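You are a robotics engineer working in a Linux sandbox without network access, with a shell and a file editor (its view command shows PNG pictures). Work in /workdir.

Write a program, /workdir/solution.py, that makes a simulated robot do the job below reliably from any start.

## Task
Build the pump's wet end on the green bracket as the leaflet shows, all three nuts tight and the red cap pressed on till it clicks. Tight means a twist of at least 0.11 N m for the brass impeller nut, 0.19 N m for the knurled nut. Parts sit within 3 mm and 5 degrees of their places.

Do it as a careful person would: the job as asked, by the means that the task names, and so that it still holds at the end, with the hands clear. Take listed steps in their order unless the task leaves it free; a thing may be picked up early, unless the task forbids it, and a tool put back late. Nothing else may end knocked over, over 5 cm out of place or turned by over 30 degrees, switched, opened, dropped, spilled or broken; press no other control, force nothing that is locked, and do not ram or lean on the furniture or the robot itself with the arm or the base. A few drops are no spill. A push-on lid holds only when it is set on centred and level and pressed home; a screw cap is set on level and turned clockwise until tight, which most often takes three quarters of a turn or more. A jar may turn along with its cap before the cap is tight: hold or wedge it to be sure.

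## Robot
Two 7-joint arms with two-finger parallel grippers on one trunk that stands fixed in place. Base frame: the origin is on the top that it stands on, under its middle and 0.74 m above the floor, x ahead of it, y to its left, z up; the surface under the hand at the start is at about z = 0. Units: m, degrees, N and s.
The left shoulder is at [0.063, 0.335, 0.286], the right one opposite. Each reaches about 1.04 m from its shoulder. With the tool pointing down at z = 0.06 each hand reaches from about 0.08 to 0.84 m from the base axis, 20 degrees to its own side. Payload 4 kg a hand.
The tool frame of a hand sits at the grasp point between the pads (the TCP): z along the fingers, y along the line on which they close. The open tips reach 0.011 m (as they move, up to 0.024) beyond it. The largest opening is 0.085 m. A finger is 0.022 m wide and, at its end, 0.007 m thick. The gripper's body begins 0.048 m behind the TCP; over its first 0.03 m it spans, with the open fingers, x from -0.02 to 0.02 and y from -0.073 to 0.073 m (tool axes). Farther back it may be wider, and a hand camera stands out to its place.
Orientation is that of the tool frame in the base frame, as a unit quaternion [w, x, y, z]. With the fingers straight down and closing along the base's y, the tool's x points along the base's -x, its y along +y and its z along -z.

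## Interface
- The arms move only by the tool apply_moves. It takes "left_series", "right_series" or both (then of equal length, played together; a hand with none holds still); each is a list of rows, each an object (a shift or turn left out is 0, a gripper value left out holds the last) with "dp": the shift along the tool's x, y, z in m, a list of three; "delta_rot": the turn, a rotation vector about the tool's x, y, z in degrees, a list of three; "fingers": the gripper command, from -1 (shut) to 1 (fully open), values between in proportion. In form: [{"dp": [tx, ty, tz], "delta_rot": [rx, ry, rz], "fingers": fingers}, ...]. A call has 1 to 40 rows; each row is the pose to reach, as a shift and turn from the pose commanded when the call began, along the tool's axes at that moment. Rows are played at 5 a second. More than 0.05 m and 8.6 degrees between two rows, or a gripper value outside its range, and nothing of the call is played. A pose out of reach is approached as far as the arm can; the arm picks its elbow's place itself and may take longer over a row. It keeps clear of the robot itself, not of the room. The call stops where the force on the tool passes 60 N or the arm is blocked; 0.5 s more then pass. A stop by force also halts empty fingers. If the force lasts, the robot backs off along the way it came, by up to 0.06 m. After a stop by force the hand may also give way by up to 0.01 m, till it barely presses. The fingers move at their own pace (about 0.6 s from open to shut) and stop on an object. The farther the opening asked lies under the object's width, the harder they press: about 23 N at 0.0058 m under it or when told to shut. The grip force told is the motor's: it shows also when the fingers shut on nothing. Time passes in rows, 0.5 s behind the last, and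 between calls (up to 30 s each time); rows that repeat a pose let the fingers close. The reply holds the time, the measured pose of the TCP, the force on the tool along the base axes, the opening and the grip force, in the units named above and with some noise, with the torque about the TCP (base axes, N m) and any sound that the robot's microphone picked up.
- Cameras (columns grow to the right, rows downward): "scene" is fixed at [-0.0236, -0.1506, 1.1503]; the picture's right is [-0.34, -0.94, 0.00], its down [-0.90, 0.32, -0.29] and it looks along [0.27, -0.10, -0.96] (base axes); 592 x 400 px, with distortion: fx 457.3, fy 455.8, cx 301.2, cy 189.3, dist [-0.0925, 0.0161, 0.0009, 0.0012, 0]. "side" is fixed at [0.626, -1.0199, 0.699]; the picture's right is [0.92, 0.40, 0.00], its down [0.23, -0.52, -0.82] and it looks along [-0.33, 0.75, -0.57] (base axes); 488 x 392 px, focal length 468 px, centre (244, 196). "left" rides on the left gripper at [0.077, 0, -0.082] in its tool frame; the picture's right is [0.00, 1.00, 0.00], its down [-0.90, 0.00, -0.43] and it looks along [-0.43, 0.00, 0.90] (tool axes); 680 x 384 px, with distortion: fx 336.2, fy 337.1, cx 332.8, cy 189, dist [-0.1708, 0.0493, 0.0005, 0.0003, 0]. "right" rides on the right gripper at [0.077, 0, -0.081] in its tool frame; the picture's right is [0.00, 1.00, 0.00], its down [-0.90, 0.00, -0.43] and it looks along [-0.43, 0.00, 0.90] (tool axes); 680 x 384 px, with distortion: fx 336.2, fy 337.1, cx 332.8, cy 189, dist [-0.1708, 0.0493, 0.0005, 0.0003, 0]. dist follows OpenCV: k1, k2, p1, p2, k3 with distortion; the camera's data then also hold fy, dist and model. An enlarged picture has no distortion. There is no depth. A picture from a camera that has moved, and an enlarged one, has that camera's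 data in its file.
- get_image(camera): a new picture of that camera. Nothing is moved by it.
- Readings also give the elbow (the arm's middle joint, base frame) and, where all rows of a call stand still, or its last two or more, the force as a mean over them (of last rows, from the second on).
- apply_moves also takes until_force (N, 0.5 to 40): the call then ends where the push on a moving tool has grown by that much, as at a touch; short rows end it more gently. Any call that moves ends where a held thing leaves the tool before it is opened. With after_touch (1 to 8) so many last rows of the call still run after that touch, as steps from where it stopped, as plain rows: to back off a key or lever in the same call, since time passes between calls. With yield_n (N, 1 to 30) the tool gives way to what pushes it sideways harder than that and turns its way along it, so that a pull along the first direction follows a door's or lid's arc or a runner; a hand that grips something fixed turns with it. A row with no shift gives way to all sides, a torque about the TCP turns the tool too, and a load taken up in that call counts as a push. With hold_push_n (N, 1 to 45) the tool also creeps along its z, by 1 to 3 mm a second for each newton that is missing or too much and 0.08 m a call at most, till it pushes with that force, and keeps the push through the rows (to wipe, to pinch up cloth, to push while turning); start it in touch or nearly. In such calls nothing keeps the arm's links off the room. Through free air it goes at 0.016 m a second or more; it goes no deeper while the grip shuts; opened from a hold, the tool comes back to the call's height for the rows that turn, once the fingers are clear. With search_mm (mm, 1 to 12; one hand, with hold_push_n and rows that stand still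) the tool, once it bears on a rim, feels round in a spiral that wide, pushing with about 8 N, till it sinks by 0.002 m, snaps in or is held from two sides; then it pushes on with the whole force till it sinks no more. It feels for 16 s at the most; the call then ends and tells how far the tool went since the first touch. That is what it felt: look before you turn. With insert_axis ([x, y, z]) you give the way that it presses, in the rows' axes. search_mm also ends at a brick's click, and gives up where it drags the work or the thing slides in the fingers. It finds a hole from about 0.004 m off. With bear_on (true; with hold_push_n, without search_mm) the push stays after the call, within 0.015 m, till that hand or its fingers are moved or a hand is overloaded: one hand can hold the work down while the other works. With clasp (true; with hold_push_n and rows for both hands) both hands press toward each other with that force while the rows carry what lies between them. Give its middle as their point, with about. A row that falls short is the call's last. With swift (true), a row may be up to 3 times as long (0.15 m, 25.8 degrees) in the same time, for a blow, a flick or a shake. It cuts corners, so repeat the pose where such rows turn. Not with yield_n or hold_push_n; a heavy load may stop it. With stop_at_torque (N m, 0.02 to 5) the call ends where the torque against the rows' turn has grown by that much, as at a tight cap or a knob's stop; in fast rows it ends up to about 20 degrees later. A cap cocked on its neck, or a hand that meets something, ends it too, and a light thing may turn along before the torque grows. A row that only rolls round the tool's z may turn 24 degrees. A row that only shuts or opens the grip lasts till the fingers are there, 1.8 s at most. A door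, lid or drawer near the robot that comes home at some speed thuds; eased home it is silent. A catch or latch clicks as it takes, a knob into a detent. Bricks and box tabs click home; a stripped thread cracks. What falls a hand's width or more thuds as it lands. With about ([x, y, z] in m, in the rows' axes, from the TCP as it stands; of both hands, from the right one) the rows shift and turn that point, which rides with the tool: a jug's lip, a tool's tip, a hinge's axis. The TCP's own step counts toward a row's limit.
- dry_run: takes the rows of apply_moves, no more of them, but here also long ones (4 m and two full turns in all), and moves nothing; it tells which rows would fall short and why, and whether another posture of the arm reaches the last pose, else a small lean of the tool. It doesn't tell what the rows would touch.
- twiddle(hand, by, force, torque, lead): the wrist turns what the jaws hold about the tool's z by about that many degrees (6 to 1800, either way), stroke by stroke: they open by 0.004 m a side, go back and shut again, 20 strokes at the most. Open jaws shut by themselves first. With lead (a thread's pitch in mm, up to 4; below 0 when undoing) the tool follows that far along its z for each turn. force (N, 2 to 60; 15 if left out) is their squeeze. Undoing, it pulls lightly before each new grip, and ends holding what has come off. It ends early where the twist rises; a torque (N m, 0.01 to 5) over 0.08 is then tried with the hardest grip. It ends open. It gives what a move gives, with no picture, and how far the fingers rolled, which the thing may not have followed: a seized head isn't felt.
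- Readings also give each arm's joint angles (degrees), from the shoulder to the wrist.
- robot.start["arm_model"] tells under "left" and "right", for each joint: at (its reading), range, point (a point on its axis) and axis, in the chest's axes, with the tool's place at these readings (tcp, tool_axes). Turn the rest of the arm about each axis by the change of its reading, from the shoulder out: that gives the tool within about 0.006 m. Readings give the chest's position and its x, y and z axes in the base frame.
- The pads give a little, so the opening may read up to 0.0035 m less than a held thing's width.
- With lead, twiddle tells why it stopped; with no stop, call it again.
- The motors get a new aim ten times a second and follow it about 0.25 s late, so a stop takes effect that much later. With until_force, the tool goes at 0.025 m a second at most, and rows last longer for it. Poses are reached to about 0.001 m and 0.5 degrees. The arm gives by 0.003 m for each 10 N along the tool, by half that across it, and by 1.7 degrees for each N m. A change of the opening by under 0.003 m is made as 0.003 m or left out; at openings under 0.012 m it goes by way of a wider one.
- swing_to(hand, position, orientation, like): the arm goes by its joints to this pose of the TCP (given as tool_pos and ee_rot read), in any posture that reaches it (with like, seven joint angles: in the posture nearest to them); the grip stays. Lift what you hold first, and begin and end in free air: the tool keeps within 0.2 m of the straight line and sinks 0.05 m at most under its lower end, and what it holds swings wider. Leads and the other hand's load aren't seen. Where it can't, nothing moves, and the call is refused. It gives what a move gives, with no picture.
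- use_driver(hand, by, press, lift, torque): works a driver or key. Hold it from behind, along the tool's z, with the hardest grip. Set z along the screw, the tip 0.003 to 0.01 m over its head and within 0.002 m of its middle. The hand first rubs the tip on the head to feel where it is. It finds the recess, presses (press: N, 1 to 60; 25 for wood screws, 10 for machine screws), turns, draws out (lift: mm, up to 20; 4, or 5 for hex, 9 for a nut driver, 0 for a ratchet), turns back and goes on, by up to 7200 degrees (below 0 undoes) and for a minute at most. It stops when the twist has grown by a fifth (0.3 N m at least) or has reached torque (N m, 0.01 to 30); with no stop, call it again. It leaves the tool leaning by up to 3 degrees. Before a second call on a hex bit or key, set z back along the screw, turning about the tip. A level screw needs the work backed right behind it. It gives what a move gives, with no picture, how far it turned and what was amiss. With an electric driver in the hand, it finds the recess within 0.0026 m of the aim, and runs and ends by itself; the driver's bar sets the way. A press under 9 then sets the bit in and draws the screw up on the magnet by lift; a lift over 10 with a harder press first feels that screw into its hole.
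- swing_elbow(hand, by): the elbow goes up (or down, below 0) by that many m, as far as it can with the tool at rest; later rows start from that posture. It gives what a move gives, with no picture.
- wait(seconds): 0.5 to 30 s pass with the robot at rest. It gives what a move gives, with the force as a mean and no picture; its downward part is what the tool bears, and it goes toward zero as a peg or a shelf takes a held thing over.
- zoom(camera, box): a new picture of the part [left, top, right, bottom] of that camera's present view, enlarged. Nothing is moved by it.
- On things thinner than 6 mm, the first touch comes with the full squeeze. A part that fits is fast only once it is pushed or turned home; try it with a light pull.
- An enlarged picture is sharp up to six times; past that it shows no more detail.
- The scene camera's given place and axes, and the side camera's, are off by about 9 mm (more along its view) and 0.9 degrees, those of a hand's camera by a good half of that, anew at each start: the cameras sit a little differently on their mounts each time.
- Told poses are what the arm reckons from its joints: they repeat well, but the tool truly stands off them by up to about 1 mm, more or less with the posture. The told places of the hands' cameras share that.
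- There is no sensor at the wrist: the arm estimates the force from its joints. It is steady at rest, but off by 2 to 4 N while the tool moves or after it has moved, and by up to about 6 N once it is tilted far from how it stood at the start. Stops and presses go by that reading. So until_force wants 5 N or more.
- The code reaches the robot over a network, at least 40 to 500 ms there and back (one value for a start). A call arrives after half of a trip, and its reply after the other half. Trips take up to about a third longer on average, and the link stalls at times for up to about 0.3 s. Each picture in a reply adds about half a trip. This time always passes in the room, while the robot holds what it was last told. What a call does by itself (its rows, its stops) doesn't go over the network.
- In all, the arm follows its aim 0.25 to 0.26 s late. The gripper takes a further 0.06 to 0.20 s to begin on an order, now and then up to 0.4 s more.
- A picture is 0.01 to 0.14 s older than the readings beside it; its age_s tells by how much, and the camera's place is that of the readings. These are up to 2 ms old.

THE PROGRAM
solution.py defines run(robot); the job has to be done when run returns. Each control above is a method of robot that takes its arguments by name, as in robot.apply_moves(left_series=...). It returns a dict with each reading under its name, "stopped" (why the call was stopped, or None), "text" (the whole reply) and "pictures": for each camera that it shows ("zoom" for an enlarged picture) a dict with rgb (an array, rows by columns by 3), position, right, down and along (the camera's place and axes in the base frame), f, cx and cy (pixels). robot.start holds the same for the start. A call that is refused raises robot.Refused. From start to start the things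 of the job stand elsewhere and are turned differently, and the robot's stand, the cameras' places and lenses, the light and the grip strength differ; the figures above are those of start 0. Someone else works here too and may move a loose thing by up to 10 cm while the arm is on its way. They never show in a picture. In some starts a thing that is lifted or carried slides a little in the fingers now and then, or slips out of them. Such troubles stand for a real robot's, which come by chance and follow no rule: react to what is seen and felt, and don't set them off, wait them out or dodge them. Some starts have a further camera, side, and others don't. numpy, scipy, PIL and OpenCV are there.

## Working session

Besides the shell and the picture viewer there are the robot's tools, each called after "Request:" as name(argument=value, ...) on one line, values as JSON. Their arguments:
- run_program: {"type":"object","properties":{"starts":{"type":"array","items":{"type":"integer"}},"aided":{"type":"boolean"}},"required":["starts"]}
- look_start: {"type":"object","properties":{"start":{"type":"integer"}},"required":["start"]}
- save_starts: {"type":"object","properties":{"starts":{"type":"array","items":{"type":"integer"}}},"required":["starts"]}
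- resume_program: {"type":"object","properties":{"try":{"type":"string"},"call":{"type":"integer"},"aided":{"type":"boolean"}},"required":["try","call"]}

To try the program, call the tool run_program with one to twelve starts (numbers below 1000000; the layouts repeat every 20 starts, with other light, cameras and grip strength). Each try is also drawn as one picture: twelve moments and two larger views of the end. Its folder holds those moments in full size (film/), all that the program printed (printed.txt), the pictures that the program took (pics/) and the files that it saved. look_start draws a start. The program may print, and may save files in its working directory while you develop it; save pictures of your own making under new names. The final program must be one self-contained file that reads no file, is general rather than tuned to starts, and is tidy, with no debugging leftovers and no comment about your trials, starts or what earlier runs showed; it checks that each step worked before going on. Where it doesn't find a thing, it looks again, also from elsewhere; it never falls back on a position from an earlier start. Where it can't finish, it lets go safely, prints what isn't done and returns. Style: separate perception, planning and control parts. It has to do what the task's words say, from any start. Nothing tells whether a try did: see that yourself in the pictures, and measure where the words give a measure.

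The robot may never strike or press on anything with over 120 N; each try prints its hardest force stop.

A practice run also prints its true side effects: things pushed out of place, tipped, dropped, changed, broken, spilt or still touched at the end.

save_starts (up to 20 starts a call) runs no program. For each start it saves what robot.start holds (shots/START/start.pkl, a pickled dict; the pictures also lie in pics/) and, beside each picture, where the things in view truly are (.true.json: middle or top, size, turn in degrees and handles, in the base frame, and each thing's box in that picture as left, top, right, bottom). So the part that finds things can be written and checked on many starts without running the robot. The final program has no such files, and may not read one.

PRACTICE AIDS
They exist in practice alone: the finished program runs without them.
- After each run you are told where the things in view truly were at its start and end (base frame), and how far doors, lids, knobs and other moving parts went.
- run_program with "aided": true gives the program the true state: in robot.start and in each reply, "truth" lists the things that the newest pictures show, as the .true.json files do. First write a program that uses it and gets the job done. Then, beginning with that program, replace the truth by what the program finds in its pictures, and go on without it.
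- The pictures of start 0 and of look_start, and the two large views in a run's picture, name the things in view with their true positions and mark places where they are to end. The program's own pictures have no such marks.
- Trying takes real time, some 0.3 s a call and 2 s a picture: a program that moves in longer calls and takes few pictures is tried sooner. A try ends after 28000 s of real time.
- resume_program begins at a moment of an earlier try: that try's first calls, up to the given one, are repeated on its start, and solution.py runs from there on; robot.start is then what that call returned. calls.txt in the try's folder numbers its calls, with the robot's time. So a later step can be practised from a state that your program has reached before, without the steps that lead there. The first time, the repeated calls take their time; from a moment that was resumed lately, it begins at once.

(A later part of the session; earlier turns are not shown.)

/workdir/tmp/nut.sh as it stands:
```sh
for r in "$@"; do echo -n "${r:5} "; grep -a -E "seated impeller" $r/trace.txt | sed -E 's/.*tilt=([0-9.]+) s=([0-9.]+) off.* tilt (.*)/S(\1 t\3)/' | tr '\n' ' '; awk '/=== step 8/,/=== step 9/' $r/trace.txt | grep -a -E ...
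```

```bash
cd /workdir && bash tmp/nut.sh runs/052_*; awk '/=== step 3/,/=== step 4/' runs/052_start108/trace.txt | tail -14 | cut -c1-200;  awk '/=== step 5/,/=== step 6/' runs/052_start119/trace.txt | tail -12 | cut -c1-200; grep -a "seated diff" runs/052*/trace.txt | cut -c1-150
```

```text
052_start108 S(0.1 t0) S(0.2 t0) S(0.2 t0) S(0.3 t0) S(0.4 t0) S(0.4 t0) S(1.6 t2) S(0.3 t0) S(0.3 t0) 7.6 [900.0] 4.3 [900.0] 1.4 [t172.0] [t2.0] 0.4 
052_start119 S(0.2 t0) S(0.1 t0) S(0.1 t0) S(1.7 t2) S(0.2 t0) S(0.2 t0) S(1.9 t2) S(0.3 t0) S(0.3 t0) 7.2 [900.0] 4.2 [900.0] 0.8 [t206.0] [t9.0] 0.2 
052_start122 S(1.2 t2) S(0.5 t0) S(0.5 t0) S(0.2 t0) S(0.2 t0) S(0.2 t0) S(0.2 t0) S(1.8 t2) S(0.1 t0) S(0.1 t0) 7.2 [900.0] 4.2 [900.0] 0.8 [t173.0] [t2.0] 0.2 
  #134 t=217.1 apply l n=2 {'until_force': 10} p=[320.3, 99.5, 94.2] yaw=119.2 F=[0.7, 0.0, 0.4] w=17.6 q=[40, 25, -1, 122, 1, 33, 19] 
  #135 t=218.4 apply l n=2  p=[320.3, 99.5, 94.2] yaw=119.2 F=[0.7, -0.1, 0.0] w=26.6 q=[40, 25, -1, 122, 1, 33, 19] 
  #136 t=220.6 apply l n=7  p=[320.3, 99.2, 179.8] yaw=119.2 F=[-0.2, -1.5, -0.4] w=26.6 q=[40, 15, -2, 115, 1, 50, 19] 
  seated impeller [320.6, 100.0, 58.7] yaw=-59.7 tilt=0.1 s=0.51 off [-0.2, 0.1, -0.2]  | true-est [-0.6, -0.1, 1.3] tilt 0
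  #138 t=223.2 apply l n=7  p=[320.4, 99.7, 180.0] yaw=100.4 F=[2.1, -2.1, 0.1] w=29.9 q=[37, 15, -6, 115, 2, 50, 36] 
  #139 t=227.6 apply l n=10 {'until_force': 8} p=[320.7, 100.1, 94.2] yaw=99.9 F=[2.4, -0.7, -0.5] w=29.9 q=[37, 25, -5, 122, 4, 33, 35] 
  #140 t=229.0 apply l n=2  p=[320.4, 99.9, 94.5] yaw=99.9 F=[0.1, -0.7, -0.4] w=20.2 q=[37, 25, -5, 122, 4, 33, 35] 
  #141 t=230.3 apply l n=3  p=[320.0, 100.3, 94.5] yaw=100.0 F=[2.4, -3.0, -1.6] w=20.2 q=[37, 25, -5, 122, 4, 33, 34] 
  #142 t=231.7 apply l n=3  p=[320.0, 100.3, 94.5] yaw=100.0 F=[2.0, -1.5, -1.5] w=20.2 q=[37, 25, -5, 122, 4, 33, 34] 
  #143 t=233.1 apply l n=2  p=[320.8, 100.2, 94.2] yaw=100.0 F=[1.9, -1.3, -1.1] w=29.9 q=[37, 25, -5, 122, 4, 33, 35] 
  #144 t=235.2 apply l n=7  p=[320.7, 100.2, 180.0] yaw=100.0 F=[1.3, -1.5, -0.3] w=29.9 q=[36, 15, -7, 115, 2, 50, 36] 
  seated impeller [321.0, 100.0, 58.7] yaw=-60.1 tilt=0.2 s=0.55 off [0.2, 0.1, -0.3]  | true-est [-0.9, -0.0, 1.3] tilt 0
  seated impeller [321.0, 100.0, 58.6] yaw=-60.1 tilt=0.2 s=0.55 off [0.2, 0.1, -0.4]  | true-est [-1.0, -0.0, 1.4] tilt 0
=== step 4 diffuser ring call 146 real 110
  #216 t=296.4 apply l n=6  p=[402.2, 20.9, 179.9] yaw=149.9 F=[1.1, -0.1, -1.2] w=26.8 q=[37, 29, -8, 92, 5, 60, -16] 
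  seated impeller [401.3, 21.1, 82.5] yaw=30.0 tilt=1.7 s=0.56 off [-0.1, 0.2, 1.2]  | true-est [-1.5, -0.9, -0.5] tilt 2
  #218 t=298.6 apply l n=7  p=[401.5, 21.1, 180.0] yaw=170.0 F=[0.3, 0.0, -0.5] w=72.4 q=[40, 28, -3, 95, 2, 58, -34] 
  #219 t=303.1 apply l n=10 {'until_force': 8} p=[401.8, 21.0, 90.3] yaw=170.0 F=[0.0, 1.0, -0.9] w=72.4 q=[40, 36, -3, 101, 2, 44, -34] 
  #220 t=305.0 apply l n=2  p=[401.8, 20.9, 90.7] yaw=169.9 F=[-0.1, 1.1, -0.9] w=59.5 q=[40, 36, -3, 101, 2, 44, -34] 
  #221 t=306.2 apply l n=3  p=[400.5, 21.7, 90.8] yaw=169.9 F=[0.8, -0.7, -1.5] w=59.5 q=[40, 35, -3, 101, 2, 43, -34] 
  #222 t=307.5 apply l n=3  p=[400.6, 21.6, 90.8] yaw=170.0 F=[0.1, 0.7, -1.4] w=59.5 q=[40, 36, -3, 101, 3, 43, -34] 
  #223 t=308.7 apply l n=2  p=[401.5, 21.5, 90.8] yaw=170.0 F=[-0.3, 1.3, -1.7] w=72.8 q=[40, 36, -3, 101, 3, 43, -34] 
  #224 t=310.7 apply l n=7  p=[401.0, 21.1, 180.1] yaw=170.0 F=[0.6, -0.9, -2.1] w=72.8 q=[40, 28, -3, 95, 2, 58, -34] 
  seated impeller [401.1, 21.3, 81.9] yaw=29.5 tilt=0.2 s=0.55 off [-0.3, 0.3, 0.6]  | true-est [-1.1, -1.2, 0.1] tilt 0
  seated impeller [401.1, 21.2, 81.8] yaw=29.5 tilt=0.2 s=0.55 off [-0.3, 0.3, 0.5]  | true-est [-1.1, -1.2, 0.2] tilt 0
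=== step 6 diffuser ring call 226 real 159
runs/052_start108/trace.txt:  seated diffuser ring [321.6, 99.2, 57.1] yaw=-89.9 tilt=0.4 s=0.72 off [0.8, -0.7, -0.4]  | true-est [-0.6, -0.1, 1.4] t
runs/052_start108/trace.txt:  seated diffuser ring [321.9, 99.1, 79.2] yaw=-89.9 tilt=0.3 s=0.65 off [1.1, -0.8, -0.3]  | true-est [-0.9, -0.1, 1.3] t
runs/052_start119/trace.txt:  seated diffuser ring [402.4, 20.5, 57.7] yaw=-0.1 tilt=0.4 s=0.77 off [1.0, -0.4, -0.2]  | true-est [-1.5, -0.5, 0.8] ti
runs/052_start119/trace.txt:  seated diffuser ring [401.9, 20.4, 78.4] yaw=-0.1 tilt=1.3 s=0.64 off [0.5, -0.5, -1.5]  | true-est [-0.2, -1.5, 2.1] ti
runs/052_start122/trace.txt:  seated diffuser ring [271.8, 50.2, 57.5] yaw=-89.7 tilt=0.2 s=0.67 off [0.9, 0.0, -0.3]  | true-est [-0.8, -0.2, 1.0] ti
runs/052_start122/trace.txt:  seated diffuser ring [272.1, 49.9, 79.9] yaw=-89.7 tilt=0.5 s=0.62 off [1.2, -0.3, 0.1]  | true-est [-1.2, 0.1, 0.6] til
```

```bash
cd /workdir && cat src/a_geometry.py src/c_vision.py
```

```text
"""Builds the pump's wet end on the green bracket, in the order that the leaflet gives.

The file has five parts: geometry, the catalogue of parts, perception, planning and control.
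Lengths are in metres and angles in degrees, unless a name or a comment says otherwise.
"""
from contextlib import suppress
from dataclasses import dataclass, replace
from functools import lru_cache, partial
from itertools import chain, combinations, islice, product, takewhile

import cv2
import numpy as np
from scipy.optimize import least_squares
from scipy.spatial.distance import cdist
from scipy.spatial.transform import Rotation

MM = 0.001
UP = np.array([0.0, 0.0, 1.0])
SIDES = ("left", "right")


# ======================================================================================
# Geometry
# ======================================================================================

def wrap(angle, period=360.0):
    """The equivalent angle that is nearest to zero."""
    return (angle + period / 2) % period - period / 2


def heading(vector):
    return float(np.degrees(np.arctan2(vector[1], vector[0])))


def direction(angle):
    return np.array([np.cos(np.radians(angle)), np.sin(np.radians(angle)), 0.0])


def turn(rotvec):
    """The matrix of a rotation vector in degrees."""
    return cv2.Rodrigues(np.radians(np.asarray(rotvec, float)))[0]


def rotvec_of(matrix):
    return Rotation.from_matrix(matrix).as_rotvec(degrees=True)


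def nearest_rotation(matrix):
    u, _, vt = np.linalg.svd(np.asarray(matrix, float))
    return u @ vt


def length(vector):
    return float(np.linalg.norm(vector))


class Pose:
    """A frame: its origin p and its axes, the columns of R."""

    def __init__(self, p=(0.0, 0.0, 0.0), R=np.eye(3)):
        self.p, self.R = np.array(p, float), np.array(R, float)

    @staticmethod
    def upright(p, yaw=0.0):
        return Pose(p, turn(UP * yaw))

    @staticmethod
    def tool(p, yaw, lean=0.0):
        """A tool that points down, its camera behind it as seen along yaw, leaning about its closing line."""
        return Pose(p, turn(UP * yaw) @ turn([0, 180 + lean, 0]))

    def __matmul__(self, other):
        return Pose(self.p + self.R @ other.p, self.R @ other.R)

    def inverse(self):
        return Pose(-self.R.T @ self.p, self.R.T)

    def out(self, points):
        """Points of this frame, given in its parent."""
        return np.asarray(points, float) @ self.R.T + self.p

    def into(self, points):
        """Points of the parent, given in this frame."""
        return (np.asarray(points, float) - self.p) @ self.R

    def shifted(self, by):
        return Pose(self.p + by, self.R)

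    def at_height(self, z):
        return Pose([self.p[0], self.p[1], z], self.R)

    def nudged(self, step):
        """Moved by three shifts (mm) and three turns (degrees) along its own axes."""
        return self @ Pose(np.asarray(step[:3]) * MM, turn(step[3:6]))

    @property
    def yaw(self):
        return heading(self.R[:, 1]) - 90.0

    @property
    def tilt(self):
        return float(np.degrees(np.arccos(np.clip(self.R[2, 2], -1, 1))))


def box_points(low, high, spacing=np.inf):
    """A grid of points that fills a box; only its corners if no spacing is given."""
    axes = [np.linspace(a, b, max(2, int(np.ceil(abs(b - a) / spacing)) + 1)) for a, b in zip(low, high)]
    return np.stack(np.meshgrid(*axes), -1).reshape(-1, 3)


def box_gaps(points, low, high):
    """About how far each point is outside a box."""
    return np.maximum(low - points, points - high).max(1)


def ring_points(radius, height, count=24):
    return np.array([direction(360 * i / count) * radius + UP * height for i in range(count)])


class Shape:
    """The edges that a thing shows to a camera and the upright tubes that make its body (given in mm)."""

    def __init__(self):
        self.points, self.tangents = np.zeros((0, 3)), np.zeros((0, 3))
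        self.flanks, self.tubes = [], []

    def _add(self, points, tangents):
        self.points = np.vstack([self.points, points * MM])
        self.tangents = np.vstack([self.tangents, tangents])
        return self

    def arc(self, r, z, start, end, at=(0, 0)):
        count = int(np.clip(r * 4, 24, 72) * (end - start) / 360)
        a = np.radians(start + (np.arange(count) + 0.5) * (end - start) / count)
        return self._add(np.c_[at[0] + r * np.cos(a), at[1] + r * np.sin(a), np.full(count, z)],
                         np.c_[-np.sin(a), np.cos(a), np.zeros(count)])

    def circle(self, r, z, at=(0, 0)):
        return self.arc(r, z, 0, 360, at)

    def line(self, a, b, count):
        a, b = np.array(a, float), np.array(b, float)
        share = (np.arange(count)[:, None] + 1) / (count + 1)
        return self._add(a + share * (b - a), np.tile((b - a) / length(b - a), (count, 1)))

    def hexagon(self, across_flats, z, count=6):
        """A regular hexagon with a corner on the x axis."""
        corners = [direction(60 * i) * across_flats / np.sqrt(3) + UP * z for i in range(7)]
        for a, b in zip(corners, corners[1:]):
            self.line(a, b, count)
        return self

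    def flank(self, r, z0, z1, count, at=(0, 0)):
        """The two outlines of an upright cylinder."""
        self.flanks.append((np.array(at) * MM, r * MM, np.linspace(z0, z1, count) * MM))
        return self

    def drum(self, r, z0, z1):
        return self.circle(r, z0).circle(r, z1).flank(r, z0 + 1, z1 - 1, int(z1 - z0))

    def tube(self, inner, outer, z0, z1, at=(0, 0)):
        self.tubes.append(np.array([*at, inner, outer, z0, z1]) * MM)
        return self

    def among(self, others):
        """The same edges, hidden also by other shapes, each given with its upright pose in this one's frame."""
        shape = Shape()
        shape.points, shape.tangents, shape.flanks = self.points, self.tangents, self.flanks
        shape.tubes = self.tubes + [np.r_[pose.out([*tube[:2], 0])[:2], tube[2:4], tube[4:] + pose.p[2]]
                                    for other, pose in others for tube in other.tubes]
        return shape

    def hides(self, points, eye, margin=0.3 * MM):
        """Whether the body stands between each point and the eye."""
        ray = eye - points
        rise = np.where(np.abs(ray[:, 2]) < 1e-9, 1e-9, ray[:, 2])
        flat = ray[:, :2]
        hidden = np.zeros(len(points), bool)
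        for x, y, inner, outer, z0, z1 in self.tubes:
            span = np.clip([(z0 + margin - points[:, 2]) / rise, (z1 - margin - points[:, 2]) / rise], 0, 1)
            first, last = span.min(0), span.max(0)
            start = points[:, :2] - [x, y]
            closest = np.clip(-(start * flat).sum(1) / ((flat ** 2).sum(1) + 1e-12), first, last)
            near, at_first, at_last = (np.linalg.norm(start + flat * t[:, None], axis=1) for t in (closest, first, last))
            in_wall = np.maximum(at_first, at_last) > inner + margin if inner else True
            hidden |= (last > first) & (near < outer - margin) & in_wall
        return hidden

    def edges_seen_from(self, eye):
        points, tangents = [self.points], [self.tangents]
        for at, r, heights in self.flanks:
            toward = eye[:2] - at
            spread = np.degrees(np.arccos(min(1.0, r / max(length(toward), 1e-9))))
            for angle in (heading(toward) - spread, heading(toward) + spread):
                points.append(np.r_[at, 0] + direction(angle) * r + heights[:, None] * UP)
                tangents.append(np.tile(UP, (len(heights), 1)))
        points, tangents = np.vstack(points), np.vstack(tangents)
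        seen = ~self.hides(points, eye)
        return points[seen], tangents[seen]


class TippedShape:
    """A shape that lies in an attitude of its own within an upright frame; an upright tube round it stands for its body."""

    def __init__(self, shape, attitude, radius, height):
        self.shape, self.attitude, self.points = shape, attitude, attitude.out(shape.points)
        self.tubes = [np.array([0, 0, 0, radius, 0, height])]

    def edges_seen_from(self, eye):
        points, tangents = self.shape.edges_seen_from(self.attitude.into(eye))
        return self.attitude.out(points), tangents @ self.attitude.R.T
# ======================================================================================
# Perception: pictures, and fitting shapes to their edges
# ======================================================================================

class Lens:
    """Maps points in a camera's frame to pixels."""

    def __init__(self, picture):
        self.focal = np.array([picture["f"], picture.get("fy", picture["f"])], float)
        self.centre = np.array([picture["cx"], picture["cy"]], float) - 0.5
        self.bend = np.array(picture.get("dist", np.zeros(5)), float)
        self.size = np.array(picture["rgb"].shape[1::-1])

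    def pixels(self, points):
        depth = np.maximum(points[..., 2], 1e-3)
        x, y = np.clip(points[..., 0] / depth, -3, 3), np.clip(points[..., 1] / depth, -3, 3)
        if self.bend.any():
            k1, k2, p1, p2, k3 = self.bend
            r2 = np.minimum(x * x + y * y, 2.5)
            gain = 1 + r2 * (k1 + r2 * (k2 + r2 * k3))
            x, y = (x * gain + 2 * p1 * x * y + p2 * (r2 + 2 * x * x), y * gain + p1 * (r2 + 2 * y * y) + 2 * p2 * x * y)
        return np.stack([x, y], -1) * self.focal + self.centre

    def holds(self, pixels, border=2):
        return ((pixels >= border) & (pixels <= self.size - 1 - border)).all(-1)


def told_camera(picture):
    return Pose(picture["position"], nearest_rotation(np.c_[picture["right"], picture["down"], picture["along"]]))


def sample(image, pixels):
    """The image's values at any array of pixel positions."""
    flat = pixels.reshape(-1, 2).astype(np.float32)
    count, width = len(flat), 1024
    flat = np.vstack([flat, np.zeros((width - count % width, 2), np.float32)]).reshape(-1, width, 2)
    values = cv2.remap(image, flat, None, cv2.INTER_LINEAR, borderMode=cv2.BORDER_REPLICATE)
    return values.reshape(-1, *image.shape[2:])[:count].reshape(*pixels.shape[:-1], *image.shape[2:])


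def edge_field(tone, floor):
    """Per pixel, the direction of its edge as a doubled angle, of length 1 where the contrast is well over floor."""
    gx, gy = (cv2.Sobel(tone, cv2.CV_32F, *order, ksize=3, scale=1 / 8) for order in ((1, 0), (0, 1)))
    xx, xy, yy = (gx * gx).sum(-1), (gx * gy).sum(-1), (gy * gy).sum(-1)
    return np.dstack([xx - yy, 2 * xy]) / (xx + yy + floor ** 2)[..., None]


class View:
    """A picture with the pose of its camera, the pose of the tool that carried it, and what hides the scene."""

    def __init__(self, picture, camera, tool=None):
        self.rgb, self.lens, self.camera, self.tool = picture["rgb"], Lens(picture), camera, tool
        self.clear = np.ones(self.rgb.shape[:2], np.uint8)
        self._tones, self._fields = {}, {}

    def pixels(self, points):
        return self.lens.pixels(self.camera.into(points))

    def scale(self, point):
        """Pixels to the metre at that point."""
        return self.lens.focal[0] / max(self.camera.into(point)[2], 1e-3)

    def cover(self, points):
        """Marks the picture as blocked inside the outline of these points."""
        ahead = points[self.camera.into(points)[:, 2] > 0.01]
        if len(ahead) >= 3:
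            outline = cv2.convexHull(np.clip(self.pixels(ahead), -20000, 20000).astype(np.int32))
            cv2.fillConvexPoly(self.clear, outline, 0)

    def shows(self, pixels):
        return self.lens.holds(pixels) & (sample(self.clear, pixels) > 0)

    def colours(self, points):
        """The colours of those of the points that are in sight."""
        pixels = self.pixels(points)
        return sample(self.rgb, pixels)[self.shows(pixels)].astype(float)

    def tone(self, blur=1.0):
        """The smoothed picture, its shadows lifted so that edges count alike in light and dark."""
        if blur not in self._tones:
            self._tones[blur] = cv2.GaussianBlur(16 * np.sqrt(self.rgb.astype(np.float32) + 4), (0, 0), blur)
        return self._tones[blur]

    def field(self, blur=1.0):
        if blur not in self._fields:
            self._fields[blur] = edge_field(self.tone(blur), 3.5 / blur)
        return self._fields[blur]

    def edges(self, shape, pose):
        """The shape's edge points that are in sight: in its own frame, as pixels, and their normals in the picture."""
        points, tangents = shape.edges_seen_from(pose.into(self.camera.p))
        pixels = self.pixels(pose.out(points))
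        along = self.pixels(pose.out(points + tangents * 0.1 * MM)) - pixels
        along /= np.linalg.norm(along, axis=1, keepdims=True) + 1e-12
        seen = self.shows(pixels)
        return points[seen], pixels[seen], (along[:, ::-1] * [-1, 1])[seen]

    def agreement(self, pixels, normals, blur=1.0):
        """From 0 to 1: how clearly an edge with each normal runs through each pixel."""
        doubled = np.stack([normals[:, 0] ** 2 - normals[:, 1] ** 2, 2 * normals[:, 0] * normals[:, 1]], -1)
        return np.clip((sample(self.field(blur), pixels) * doubled).sum(-1), 0, 1) ** 3

    def nearest_edges(self, pixels, normals, reach):
        """How far along each normal the likeliest edge lies (pixels), and a weight for it."""
        steps = np.arange(-np.ceil(reach) - 1.5, np.ceil(reach) + 1.6, 0.5)
        track = pixels[:, None] + normals[:, None] * steps[:, None]
        sideways = (normals[:, ::-1] * [-1, 1])[:, None]
        profile = sum(sample(self.tone(), track + sideways * k) for k in (-1.5, 0, 1.5)) / 3
        slope, steps = np.linalg.norm(profile[:, 2:] - profile[:, :-2], axis=-1), steps[1:-1]
        peak = (slope[:, 1:-1] >= slope[:, :-2]) & (slope[:, 1:-1] > slope[:, 2:])
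        worth = peak * slope[:, 1:-1] / (slope[:, 1:-1] + 8) * np.exp(-(steps[1:-1] / reach) ** 2)
        rows, best = np.arange(len(pixels)), worth.argmax(1) + 1
        before, top, after = (slope[rows, best + k] for k in (-1, 0, 1))
        offset = steps[best] + 0.25 * np.clip((before - after) / np.minimum(before - 2 * top + after, -1e-6), -1, 1)
        return offset, (worth.max(1) > 0) * self.agreement(pixels + normals * offset[:, None], normals)


def match_score(views, shape, pose):
    """From 0 to 1: the share of the shape's edges in sight that the pictures bear out."""
    scores = []
    for view in views:
        _, pixels, normals = view.edges(shape, pose)
        slack = max(0.6, 0.2 * MM * view.scale(pose.p))
        scores.append(np.max([view.agreement(pixels + normals * k * slack, normals) for k in (-1, 0, 1)], axis=0))
    scores = np.concatenate(scores)
    return float(scores.sum() / max(len(scores), 0.3 * len(shape.points) * len(views)))


def best_among(views, shape, poses, shifts, grain):
    """The pose that fits best among the given ones, each tried with all the shifts (parent frame)."""
    best, best_score = None, -1.0
    for pose in poses:
        scores = np.zeros(len(shifts))
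        for view in views:
            points, _, normals = view.edges(shape, pose)
            if len(points):
                blur = max(1.0, round(0.6 * grain * view.scale(pose.p)))
                pixels = view.pixels(pose.out(points) + shifts[:, None])
                scores += (view.agreement(pixels, normals, blur) * view.shows(pixels)).mean(1)
        if scores.max() > best_score:
            best, best_score = pose.shifted(shifts[scores.argmax()]), scores.max()
    return best


def best_of(views, shape, pose, shifts, turns=(0.0,), grain=0.5 * MM):
    """The pose that fits best among the given shifts and turns about the shape's own axis."""
    return best_among(views, shape, [pose.nudged([0, 0, 0, 0, 0, angle]) for angle in turns], shifts, grain)


def shift_grid(span, step, axes=np.eye(3)[:2]):
    """Shifts of up to span along the two axes."""
    ticks = np.arange(-round(span / step), round(span / step) + 1) * step
    return np.stack(np.meshgrid(ticks, ticks), -1).reshape(-1, 2) @ axes


def refine(views, shape, pose, slack, reaches=(1.2, 0.6, 0.4)):
    """Draws the shape onto the nearest edges, looking as far as each reach (mm) in turn.

    slack says how far each of the pose's three shifts (mm) and turns (degrees) may be off; 0 holds one fixed.
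    """
    slack = np.array(slack, float)
    free, step = np.flatnonzero(slack), np.zeros(6)
    for reach in reaches:
        pairs = []
        for view in views:
            points, pixels, normals = view.edges(shape, pose.nudged(step))
            if len(points):
                scale = view.scale(pose.p) * MM
                offset, weight = view.nearest_edges(pixels, normals, max(1.5, reach * scale))
                spread = max(0.5, scale * max(0.12, reach / 4))
                pairs.append((view, points, pixels + normals * offset[:, None], normals / spread, weight))
        if not pairs:
            break

        def misses(step):
            moved = pose.nudged(step)
            return np.concatenate([((v.pixels(moved.out(p)) - goal) * n).sum(1) for v, p, goal, n, _ in pairs])

        weights, miss = np.concatenate([pair[-1] for pair in pairs]), misses(step)
        slopes = np.stack([(misses(step + 0.01 * np.eye(6)[i]) - miss) / 0.01 for i in free], 1)
        change = np.zeros(len(free))
        for _ in range(8):
            trust = 0.25 * weights / (1 + (miss + slopes @ change) ** 2)
            normal = slopes.T @ (slopes * trust[:, None]) + np.diag(slack[free] ** -2)
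            change = -np.linalg.solve(normal, slopes.T @ (trust * miss) + step[free] / slack[free] ** 2)
        step[free] += change
    return pose.nudged(step)


def zoom_box(pixels, size, most=6.0):
    """The part of a picture, shaped like the whole, that holds these pixels and is enlarged so many times at most."""
    low, high = pixels.min(0), pixels.max(0)
    half = size / 2 * np.clip(((high - low) / size).max(), 1 / most, 1)
    middle = np.clip((low + high) / 2, half, size - half)
    return [int(round(value)) for value in (*(middle - half), *(middle + half))]


def tile_boxes(size, share=0.58):
    """Four overlapping parts that make up a picture."""
    (w, h), (x, y) = np.round(size * share), size - np.round(size * share)
    return [[int(left), int(top), int(left + w), int(top + h)] for top in (0, y) for left in (0, x)]
```

```bash
cd /workdir && sed -n 1,325p src/e_planning.py; sed -n 386,456p src/e_planning.py
```

```text
# ======================================================================================
# Planning: reach, clearance, routes, grasps and lookouts
# ======================================================================================

HOVER = 0.055          # how far over its grasp a hand stops to look
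LEAN_UNDER = -35       # how far a hand can lean at the bench with its camera under it
LEANS_OVER = (46, 35)  # and with its camera over it, as far as there is room
TOIL_OF_ONE_TURN = 125  # of standing up a part that lies on its side, in the units of a grasp's cost
LEAST_SLACK = -4       # how far an arm may leave its comfortable range to reach a part
HOME_HEIGHT = 0.42
PARKING_HEIGHT = 0.5
ARM_SPACING = 0.19     # the least distance between the middle lines of the two arms
THINNEST = 10 * MM     # the least radius given to an obstacle, so that it cannot pass between the points of a hand


class Arm:
    """An arm's joints, and its reach as reckoned with the elbow straight up."""

    def __init__(self, start, side):
        model = start["arm_model"][side]
        chest = Pose(start["chest position"], nearest_rotation(np.transpose(start["chest axes"])))
        joints = chest.out(model["point"])
        self.joints = list(zip(joints, model["axis"] @ chest.R.T, model["at"]))
        self.tool = chest @ Pose(model["tcp"], nearest_rotation(np.transpose(model["tool_axes"])))
        self.shoulder = np.r_[joints[0, :2], joints[1, 2]]
        self.upper, self.fore = length(joints[3] - joints[1]), length(joints[5] - joints[3])
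        self.wrist_to_tcp = length(self.tool.p - joints[5])
        self.sense, self.limits = np.sign(model["axis"][0][2]), np.array(model["range"])
        self.wall_gap = None                   # tells how far points are from the wall
        self.neighbour = np.full((1, 3), 9.0)  # points along the other arm
        self.parking = None

    def links(self, angles):
        """For these joint angles: the tool's pose, a point on each joint's axis, and those axes."""
        frame, points, axes = Pose(), [], []
        for (point, axis, zero), angle in zip(self.joints, angles):
            points.append(frame.out(point))
            axes.append(frame.R @ axis)
            R = turn(axis * (angle - zero))
            frame = frame @ Pose(point - R @ point, R)
        return frame @ self.tool, np.array(points), np.array(axes)

    def elbow_path(self, angles, poses):
        """Where the elbow wanders as the robot takes the tool through these poses, with the least turning of its joints."""
        for pose in poses:
            free = np.ones(7, bool)
            for _ in range(3):
                tool, points, axes = self.links(angles)
                jacobian = np.vstack([np.cross(axes, tool.p - points).T, axes.T]) * free
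                miss = np.r_[pose.p - tool.p, np.radians(rotvec_of(pose.R @ tool.R.T))]
                wanted = angles + np.degrees(jacobian.T @ np.linalg.solve(jacobian @ jacobian.T + 1e-4 * np.eye(6), miss))
                angles = np.clip(wanted, *self.limits.T)
                free &= angles == wanted
            yield points[3]

    def posture(self, tool):
        """The seven joint angles for a pose of the tool, or None if it is too far away."""
        down = tool.R[:, 2]
        span = tool.p - down * self.wrist_to_tcp - self.shoulder
        a, b, d = self.upper, self.fore, length(span)
        if not abs(a - b) < d < a + b:
            return None
        azimuth = heading(span)
        elbow = 180 - np.degrees(np.arccos((a * a + b * b - d * d) / (2 * a * b)))
        shoulder = np.degrees(np.arccos(span[2] / d) - np.arccos((a * a + d * d - b * b) / (2 * a * d)))
        hinge = direction(azimuth + 90)
        forearm = turn(hinge * (shoulder + elbow)) @ UP
        twist = np.degrees(np.arctan2(down @ hinge, down @ np.cross(hinge, forearm)))
        wrist_hinge = turn(forearm * twist) @ hinge
        roll = np.degrees(np.arctan2(wrist_hinge @ tool.R[:, 0], -wrist_hinge @ tool.R[:, 1]))
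        bend = np.degrees(np.arccos(np.clip(forearm @ down, -1, 1)))
        return np.array([self.sense * azimuth, shoulder, 0, elbow, -self.sense * twist, bend, self.sense * roll])

    def elbow(self, angles):
        return self.shoulder + self.upper * turn(direction(self.sense * angles[0] + 90) * angles[1])[:, 2]

    def skeleton(self, elbow, tool):
        """Points along the arm and in its camera."""
        joints = np.array([self.shoulder, elbow, *tool.out([[0, 0, -self.wrist_to_tcp], [0, 0, 0], [0.07, 0, -0.14]])])
        share = np.array([0, 0.25, 0.5, 0.75])[:, None, None]
        return np.vstack([(joints[:3] + share * (joints[1:4] - joints[:3])).reshape(-1, 3), joints[3:]])

    def slack(self, tool, elbow_room=0.15):
        """By about how many degrees the arm stays inside a comfortable range, off the wall and off the other arm."""
        angles = self.posture(tool)
        if angles is None:
            return -90.0
        low, high = self.limits[:, 0] + [5, 5, 0, 20, 85, 125, 15], self.limits[:, 1] - [5, 5, 0, 3, 85, 5, 15]
        elbow = self.elbow(angles)
        room = min(3 * (self.wall_gap(elbow) - elbow_room), cdist(self.skeleton(elbow, tool), self.neighbour).min() - ARM_SPACING)
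        return float(min(np.minimum(angles - low, high - angles).min(), np.degrees(room / self.upper)))

    def polar(self, tool):
        """A pose as radius and azimuth from the shoulder, height, yaw from that azimuth (0 to 360), and lean."""
        span = tool.p - self.shoulder
        lean = np.degrees(np.arcsin(-tool.R[:, 2] @ direction(tool.yaw)))
        return np.array([length(span[:2]), heading(span), tool.p[2], (tool.yaw - heading(span)) % 360, lean])

    def from_polar(self, radius, azimuth, height, yaw, lean):
        return Pose.tool(self.shoulder * [1, 1, 0] + direction(azimuth) * radius + UP * height, azimuth + yaw, lean)


@lru_cache(maxsize=None)
def hand_points(opening_mm):
    """Points that fill the fingers, the gripper's body, the camera and the wrist, in the tool frame."""
    boxes = [*finger_boxes(opening_mm * MM), *HAND_BOXES]
    spacings = [6 * MM] * 2 + [14 * MM] * (len(boxes) - 4) + [25 * MM] * 2
    return np.vstack([box_points(*box, spacing) for box, spacing in zip(boxes, spacings)])


class Room:
    """What stands on the bench."""

    def __init__(self, arms):
        self.bracket, self.leaflet = None, None
        self.cartons = {sign: CARTON_CORNER[0] for sign in (1, -1)}  # how far to each side of the leaflet there are none
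        self.loose = []
        self.built = []
        self.upset = set()  # the kinds of which a part may have fallen over
        self.misses = []    # the grasps that came to nothing
        self.robot = [*ROBOT_STAND, *((*arm.shoulder[:2], 0.06, 0.36) for arm in arms)]
        for arm in arms:
            arm.wall_gap = self.wall_gap

    def wall_gap(self, points):
        return LEAFLET_SIZE[1] / 2 - self.leaflet.into(points)[..., 1] if self.leaflet else np.ones(np.shape(points)[:-1])

    def known(self, kind=None):
        """The loose parts, of one kind or of any, about which there is no doubt."""
        return [thing for thing in self.loose if thing.is_sure and kind in (None, thing.kind.part)]

    def misses_at(self, thing):
        return [miss for miss in self.misses if length(miss.thing.pose.p - thing.pose.p) < 0.015]

    def unbuilt(self, kind):
        return sum(step.kind is kind for step in STEPS) - sum(thing.kind is kind for thing in self.built)

    def possible(self):
        """The kinds that can still be on the bench, in all the ways that they may lie there."""
        return [kind for kind in PARTS + TIPPED if self.unbuilt(kind.part) and (kind in PARTS or kind.part in self.upset)]

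    def resting_pose(self, pose, eye):
        """Where a part rests that seems to an eye to have this pose on the bench: there, or up on the bracket's plate."""
        raised = pose.shifted((eye - pose.p) * PLATE_TOP / eye[2])
        return raised if box_gaps(self.bracket.into([raised.p]), *PLATE)[0] < 3 * MM else pose

    def pillars(self, without=None):
        """The obstacles that count as upright cylinders, as rows of x, y, radius and top."""
        rows = list(self.robot)
        for thing in [Thing(BRACKET, self.bracket)] + self.built + self.loose:
            if thing is not without:
                rows += [(*thing.pose.out([x, y, 0])[:2], max(radius, THINNEST), thing.pose.p[2] + top)
                         for x, y, radius, top in thing.kind.pillars]
        return np.array(rows)

    def gaps(self, points, pillars, plate_counts=True):
        """For each point, the distance to the furniture, to the bracket's plate and to these pillars."""
        x, y, radius, top = np.transpose(pillars)
        beside = np.hypot(points[:, :1] - x, points[:, 1:2] - y) - radius
        to_pillars = np.maximum(beside, points[:, 2:] - top).min(1, initial=0.15)
        to_plate = box_gaps(self.bracket.into(points), *PLATE) if plate_counts else to_pillars
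        x, y, z = self.leaflet.into(points).T
        _, back, height = LEAFLET_RISE
        over_face = (z * back - (y - LEAFLET_FOOT[1]) * height) / length(LEAFLET_RISE)
        to_leaflet = np.max([np.abs(x) - LEAFLET_SIZE[0] / 2, LEAFLET_FOOT[1] - y, over_face, z - height], axis=0) - 5 * MM
        along_wall = np.minimum(self.cartons[1] - x, self.cartons[-1] + x)
        to_cartons = np.max([along_wall, CARTON_CORNER[1] - y, z - CARTON_CORNER[2]], axis=0)
        return np.min([to_pillars, box_gaps(points, *STAND_PLATE), to_plate, to_leaflet, to_cartons, self.wall_gap(points)], axis=0)

    def clearance(self, points, without=None):
        """The least distance from these points to anything on the bench, but for one thing and the plate if it rests there."""
        pillars = self.pillars(without)
        near = np.linalg.norm(pillars[:, :2] - points.mean(0)[:2], axis=1) - pillars[:, 2] < 0.35
        return float(self.gaps(points, pillars[near], not without or without.footing.p[2] < PLATE_TOP / 2).min())

    def free_cells(self, margin=0.0):
        """Places all over the bench, up to a margin from its edges, where a part can stand."""
        cells = self.leaflet.out(box_points((margin - 0.64, margin - 0.7, 0), (0.64 - margin, 0.06, 0), 0.04)[::2])
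        return cells[self.gaps(cells + UP * 0.005, self.robot) > 0.005]

    def in_sight(self, eye, cells):
        """Which cells neither the furniture nor the robot's own stand hides from an eye."""
        rays = cells[:, None] + (eye - cells)[:, None] * np.linspace(0.04, 0.7, 10)[:, None]
        return (self.gaps(rays.reshape(-1, 3), self.robot).reshape(len(cells), -1) > 0).all(1)


def between(start, goal, share):
    return Pose(start.p + (goal.p - start.p) * share, start.R @ turn(rotvec_of(start.R.T @ goal.R) * share))


def straight(start, goal, step=0.04, angle=7.0):
    """Poses along the straight way from start to goal, no farther apart than a step and an angle."""
    count = int(max(length(goal.p - start.p) / step, length(rotvec_of(start.R.T @ goal.R)) / angle)) + 1
    return [between(start, goal, i / count) for i in range(1, count + 1)]


def sweep(arm, corners):
    """Poses through corners given in the arm's polar terms."""
    poses = []
    for a, b in zip(corners, corners[1:]):
        dr, azimuth, dz, yaw, lean = b - a
        way = length([dr, np.radians(azimuth) * max(a[0], b[0]), dz])
        count = int(max(way / 0.04, np.hypot(azimuth + yaw, lean) / 7, abs(azimuth) / 7, abs(yaw) / 9)) + 1
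        poses += [arm.from_polar(*(a + (b - a) * i / count)) for i in range(1, count + 1) if not np.allclose(a, b)]
    return poses or [arm.from_polar(*corners[-1])]


def low_ways(first, last):
    """Ways, in polar terms, that keep to the height of their start as long as they can and rise only near their end."""
    for share, turned, extra in product((0.8, 0.65, 0.5, 0.35, 0.2, 0), (last, first), (0, 0.025)):
        foot = np.r_[(first + (last - first) * share)[:2], first[2], turned[3:]]
        yield [first, foot, *(np.r_[end[:2], last[2] + extra, end[3:]] for end in (foot, last)), last]


def high_ways(first, last):
    """Ways, in polar terms, that go up, across and down again, the lowest first."""
    ways = []
    for height in (0.12, 0.17, 0.22, 0.28, 0.36, 0.46):
        for inner, outer in ((0.3, 0.62), (0.42, 0.5), (0.27, 0.3), (0.55, 0.6)):
            over = [np.r_[np.clip(end[0], inner, outer), end[1], max(height, end[2]), end[3:]] for end in (first, last)]
            middle = (over[0] + over[1]) / 2
            ways += [over, [over[0], np.r_[middle[:3], over[0][3:]], np.r_[middle[:3], over[1][3:]], over[1]]]
    raised = [end + [0, 0, 0.06, 0, 0] for end in (first, last)]
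    return [[first, *raised[:min(count, 1)], *way, *raised[1:count], last] for count in (0, 1, 2) for way in ways]


def winding_ways(first, last, is_clear):
    """A way, in polar terms, found by growing two random trees toward each other; or none."""
    random, stride, trees = np.random.default_rng(0), np.array([0.03, 4, 0.03, 9, 7]), ([[first]], [[last]])
    low = np.minimum(first, last).clip(None, [0.3, 180, 0.15, 180, 0]) - [0.15, 15, 0.03, 70, 25]
    high = np.maximum(first, last).clip([0.5, -180, 0.42, 180, 0]) + [0.12, 15, 0.08, 70, 25]

    def grow(tree, target):
        branch = min(tree, key=lambda branch: length((branch[-1] - target) / stride))
        steps = np.linspace(branch[-1], target, int(length((target - branch[-1]) / stride)) + 2)[1:]
        for corner in takewhile(is_clear, steps):
            branch = branch + [corner]
            tree.append(branch)
        return branch

    for i in range(400):
        branch = grow(trees[i % 2], random.uniform(low, high))
        other = grow(trees[1 - i % 2], branch[-1])
        if np.allclose(branch[-1], other[-1]):
            yield (branch + other[::-1])[::-1 if i % 2 else 1]
            return


def plan_route(arm, room, start, goal, body, loaded):
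    """A way from start to goal on which the body (points in the tool frame) keeps clear, or None. Loads are carried low."""
    ends = [(end.p, room.clearance(end.out(body)) - 2 * MM) for end in (start, goal)]
    least_slack = min(0, arm.slack(start), arm.slack(goal)) - 1

    def is_clear(pose):
        least_gap = min(0.025, *(gap + 0.12 * max(0, length(pose.p - end) - 0.03) for end, gap in ends))
        return arm.slack(pose) >= least_slack and room.clearance(pose.out(body)) >= least_gap

    first, last = arm.polar(start), arm.polar(goal)
    low = low_ways(first, last) if loaded and first[2] + 0.03 < last[2] < 0.25 else []
    winding = winding_ways(first, last, lambda corner: is_clear(arm.from_polar(*corner)))
    routes = (sweep(arm, corners)[:-1] + [goal] for corners in chain(low, [[first, last]], high_ways(first, last), winding))
    return next((poses for poses in routes if all(map(is_clear, poses[::4])) and all(map(is_clear, poses))), None)


def eye_pose(mount, point, yaw, lean, distance):
    """The tool's pose from which its camera sees a point at that distance, a little over the picture's middle."""
    camera = Pose.tool([0, 0, 0], yaw, lean) @ mount
    return Pose.tool(point - camera.out([0, -0.1 * distance, distance]), yaw, lean)


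def plan_eyes(arm, room, mount, point, yaw, lean, distance):
    """Clear poses in reach that see the point about as asked (yaw counts from the arm's azimuth), best first."""
    azimuth = heading(point - arm.shoulder)
    changes = sorted(product((0, -20, 20, -45, 45, -90, 90), (0, -10, 10, -20, 20, -35, 35), (0, -0.04, 0.05)),
                     key=lambda change: abs(change[0]) / 2 + abs(change[1]) + abs(change[2]) * 300)
    for by_yaw, by_lean, by_distance in changes:
        pose = eye_pose(mount, point, azimuth + yaw + by_yaw, lean + by_lean, distance + by_distance)
        if arm.slack(pose) > 3 and room.clearance(pose.out(hand_points(85))) > 0.03:
            yield pose


def plan_home(arm, room, yaw=180.0):
    """A pose high over the free bench, where the arm has room to change its posture."""
    toward = heading(room.bracket.p - arm.shoulder)
    poses = [arm.from_polar(radius, toward + by, HOME_HEIGHT, np.clip(yaw, 30, 330), 0)
             for by, radius in product((0, -10, 10, -20, 20, -35, 35), (0.38, 0.42, 0.32))]
    return max(poses, key=lambda pose: min(room.clearance(pose.out(hand_points(85))), 0.1) + min(arm.slack(pose), 0))


def plan_parking(arm, room, other_arm):
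    """The place to wait, far from the work and the other arm, to which the arm can swing straight from its home.

    The arm is folded, unless its shoulder is so near the wall that it has to stretch out along it.
    """
    home, elbow_room = plan_home(arm, room), min(0.15, room.wall_gap(arm.shoulder) + 0.015)
    for radius, height in ((0.3, PARKING_HEIGHT), (0.5, HOME_HEIGHT)):
        ways = [sweep(arm, [arm.polar(home), np.array([radius, azimuth, height, 180, 0])]) for azimuth in range(-120, 121, 5)]
        ways.sort(key=lambda way: -sum(length((way[-1].p - point)[:2]) for point in (room.bracket.p, other_arm.shoulder)))
        for way in ways:
            if all(arm.slack(pose, elbow_room) > 0 and room.clearance(pose.out(hand_points(85))) > 0.06 for pose in way):
                return way[-1]
    return home


def plan_lookout(hands, room, cells, worth, height):
    """The hand and the pose from which the most worth of the bench's cells is in sight; the first hand is preferred."""
    choices = []
    for hand, radius, azimuth, yaw, lean in product(hands, (0.32, 0.42, 0.52, 0.6), range(-105, 106, 15), (145, 180, 215), (0, 18)):
        pose = hand.arm.from_polar(radius, azimuth, height, yaw, lean)
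        if hand.arm.slack(pose) > 3:
            camera = pose @ hand.mount
            pixels = hand.lens.pixels(camera.into(cells))
            seen = hand.lens.holds(pixels, 25) & (pixels[:, 1] < 0.66 * hand.lens.size[1])
            seen &= np.linalg.norm(cells[:, :2] - camera.p[:2], axis=1) < 0.85 * camera.p[2]
            choices.append((worth * seen * (1 if hand is hands[0] else 0.6), hand, pose))
    best, best_worth = (None, None), 0.0
    for gain, hand, pose in sorted(choices, key=lambda choice: -choice[0].sum()):
        if gain.sum() > best_worth and room.clearance(pose.out(hand_points(85))) > 0.05:
            total = gain[gain > 0][room.in_sight((pose @ hand.mount).p, cells[gain > 0])].sum()
            if total > best_worth:
                best, best_worth = (hand, pose), total
    return best


@dataclass(frozen=True, eq=False)
def plan_righting(part):
    """For a part with this pose in the tool frame: the leans at which to set it down, best first, each with a price.

    It is stood upright, or nearly so, if the hand can lean that far; else it is laid on its side, or at worst on its head.
    """
    upright, choices = np.degrees(np.arctan2(part.R[0, 2], -part.R[2, 2])), []
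    for (tilt, price), most in product(((0, 0), (90, 70), (-90, 70), (180, 140)), LEANS_OVER):
        wanted = wrap(upright + tilt)
        lean = float(np.clip(wanted, LEAN_UNDER, most))
        choices.append((price + 2 * abs(wanted - lean), lean))
    return sorted(set(choices))[:3]


def grasp_angles(thing):
    """The yaws and leans at which a part may be taken, each with its skew. A propped part is best taken along its axis."""
    kind = thing.kind
    if thing.is_propped:
        angles = [(heading(thing.pose.R[:, 2] * sign) + by, thing.pose.tilt * sign + more, 1 + abs(by) + 2 * abs(more))
                  for sign, by, more in product((1, -1), (0, -20, 20), (0, -8, 8))]
        angles += [(yaw, 0, 60) for yaw in range(0, 360, 20)]
        return [(yaw, lean, skew) for yaw, lean, skew in angles if LEAN_UNDER <= lean <= max(LEANS_OVER)]
    turns = range(0, 360, 180 if kind.lies else 20 if kind.flats else 15)
    leans = (0, 12, -12, 20, -20, 30, -30, 40) if kind is kind.part else (0, -12, -20, -28, LEAN_UNDER, 20, *LEANS_OVER)
    return [(thing.pose.yaw + by, lean, kind.flats * wrap(by, 60)) for lean, by in product(leans, turns)]


def plan_grasps(arms, room, thing, most_toil=np.inf):
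    """The ways to take a part. They cost the toil that is left before it can be fitted, and any lack of room."""
    misses = room.misses_at(thing)
    for (side, arm), (yaw, lean, skew) in product(arms.items(), grasp_angles(thing)):
        grasp = Grasp(thing, side, yaw, lean, suits=not skew and suits_fitting(arm, room, thing.kind, lean), skew=skew)
        toil = 0 if grasp.suits else 60 + abs(lean) / 2 + abs(skew) + 2 * plan_righting(grasp.part_in_hand)[0][0]
        slack = min(arm.slack(grasp.pose), arm.slack(grasp.hover)) if toil <= most_toil else -np.inf
        if slack < LEAST_SLACK:
            continue
        points = grasp.pose.out(hand_points(round(grasp.opening / MM)))
        gap = min(room.clearance(points + UP * HOVER * share, thing) for share in (0, 0.5, 1))
        if gap > 0:
            doubt = sum(10 + grasp.likeness(miss) for miss in misses)
            strain = 2 * max(0, 8 - slack) + 20 * max(0, -slack) + 0.06 * abs(arm.polar(grasp.pose)[3] - 180)
            yield replace(grasp, cost=toil + doubt + strain + 500 * MM / (gap + 4 * MM))


def plan_set_downs(arms, side, room, held, body, lean):
    """Poses of the tool at this lean that set the held part down where it can well be taken again, best first."""
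    arm, height = arms[side], -Pose.tool([0, 0, 0], 0, lean).out(body)[:, 2].min()
    cells = room.free_cells(0.1)
    free = room.gaps(cells + UP * 3 * MM, room.pillars()) - held.kind.radius
    costs = 1 / np.clip(free, 0.01, 0.08) + 25 * np.linalg.norm(cells - room.bracket.p, axis=1)
    for i in np.argsort(costs):
        span = (cells[i] - arm.shoulder)[:2]
        for yaw in sorted(range(45, 316, 15), key=lambda yaw: abs(yaw - 180)) if free[i] > 0.025 and 0.3 < length(span) < 0.66 else ():
            tool = Pose.tool([0, 0, 0], heading(span) + yaw, lean)
            pose = tool.shifted(cells[i] - tool.out(held.pose.p)).at_height(height)
            if min(arm.slack(pose), arm.slack(pose.shifted(UP * HOVER))) > 5 and room.clearance(pose.out(body)) > 0.018:
                thing = at_rest(held.kind, pose @ held.pose)
                toil = 0 if thing.kind in PARTS else TOIL_OF_ONE_TURN * (1 if thing.kind.lies else 2.2)
                if any(grasp.cost < toil + 45 for grasp in plan_grasps(arms, room, thing, toil)):
                    yield pose
                elif thing.kind.lies:
                    continue
                break


def at_rest(kind, pose):
    """What becomes of a part that is let go in this pose, just over the bench."""
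    rest = min([kind] + [other for other in TIPPED if other.part is kind], key=lambda other: abs(other.attitude.tilt - pose.tilt))
    return Thing(rest, Pose.upright(pose.out(UP * rest.waist) * [1, 1, 0], pose.yaw if rest is kind else heading(pose.R[:, 2])))


def tool_over(held, seat, yaw):
```

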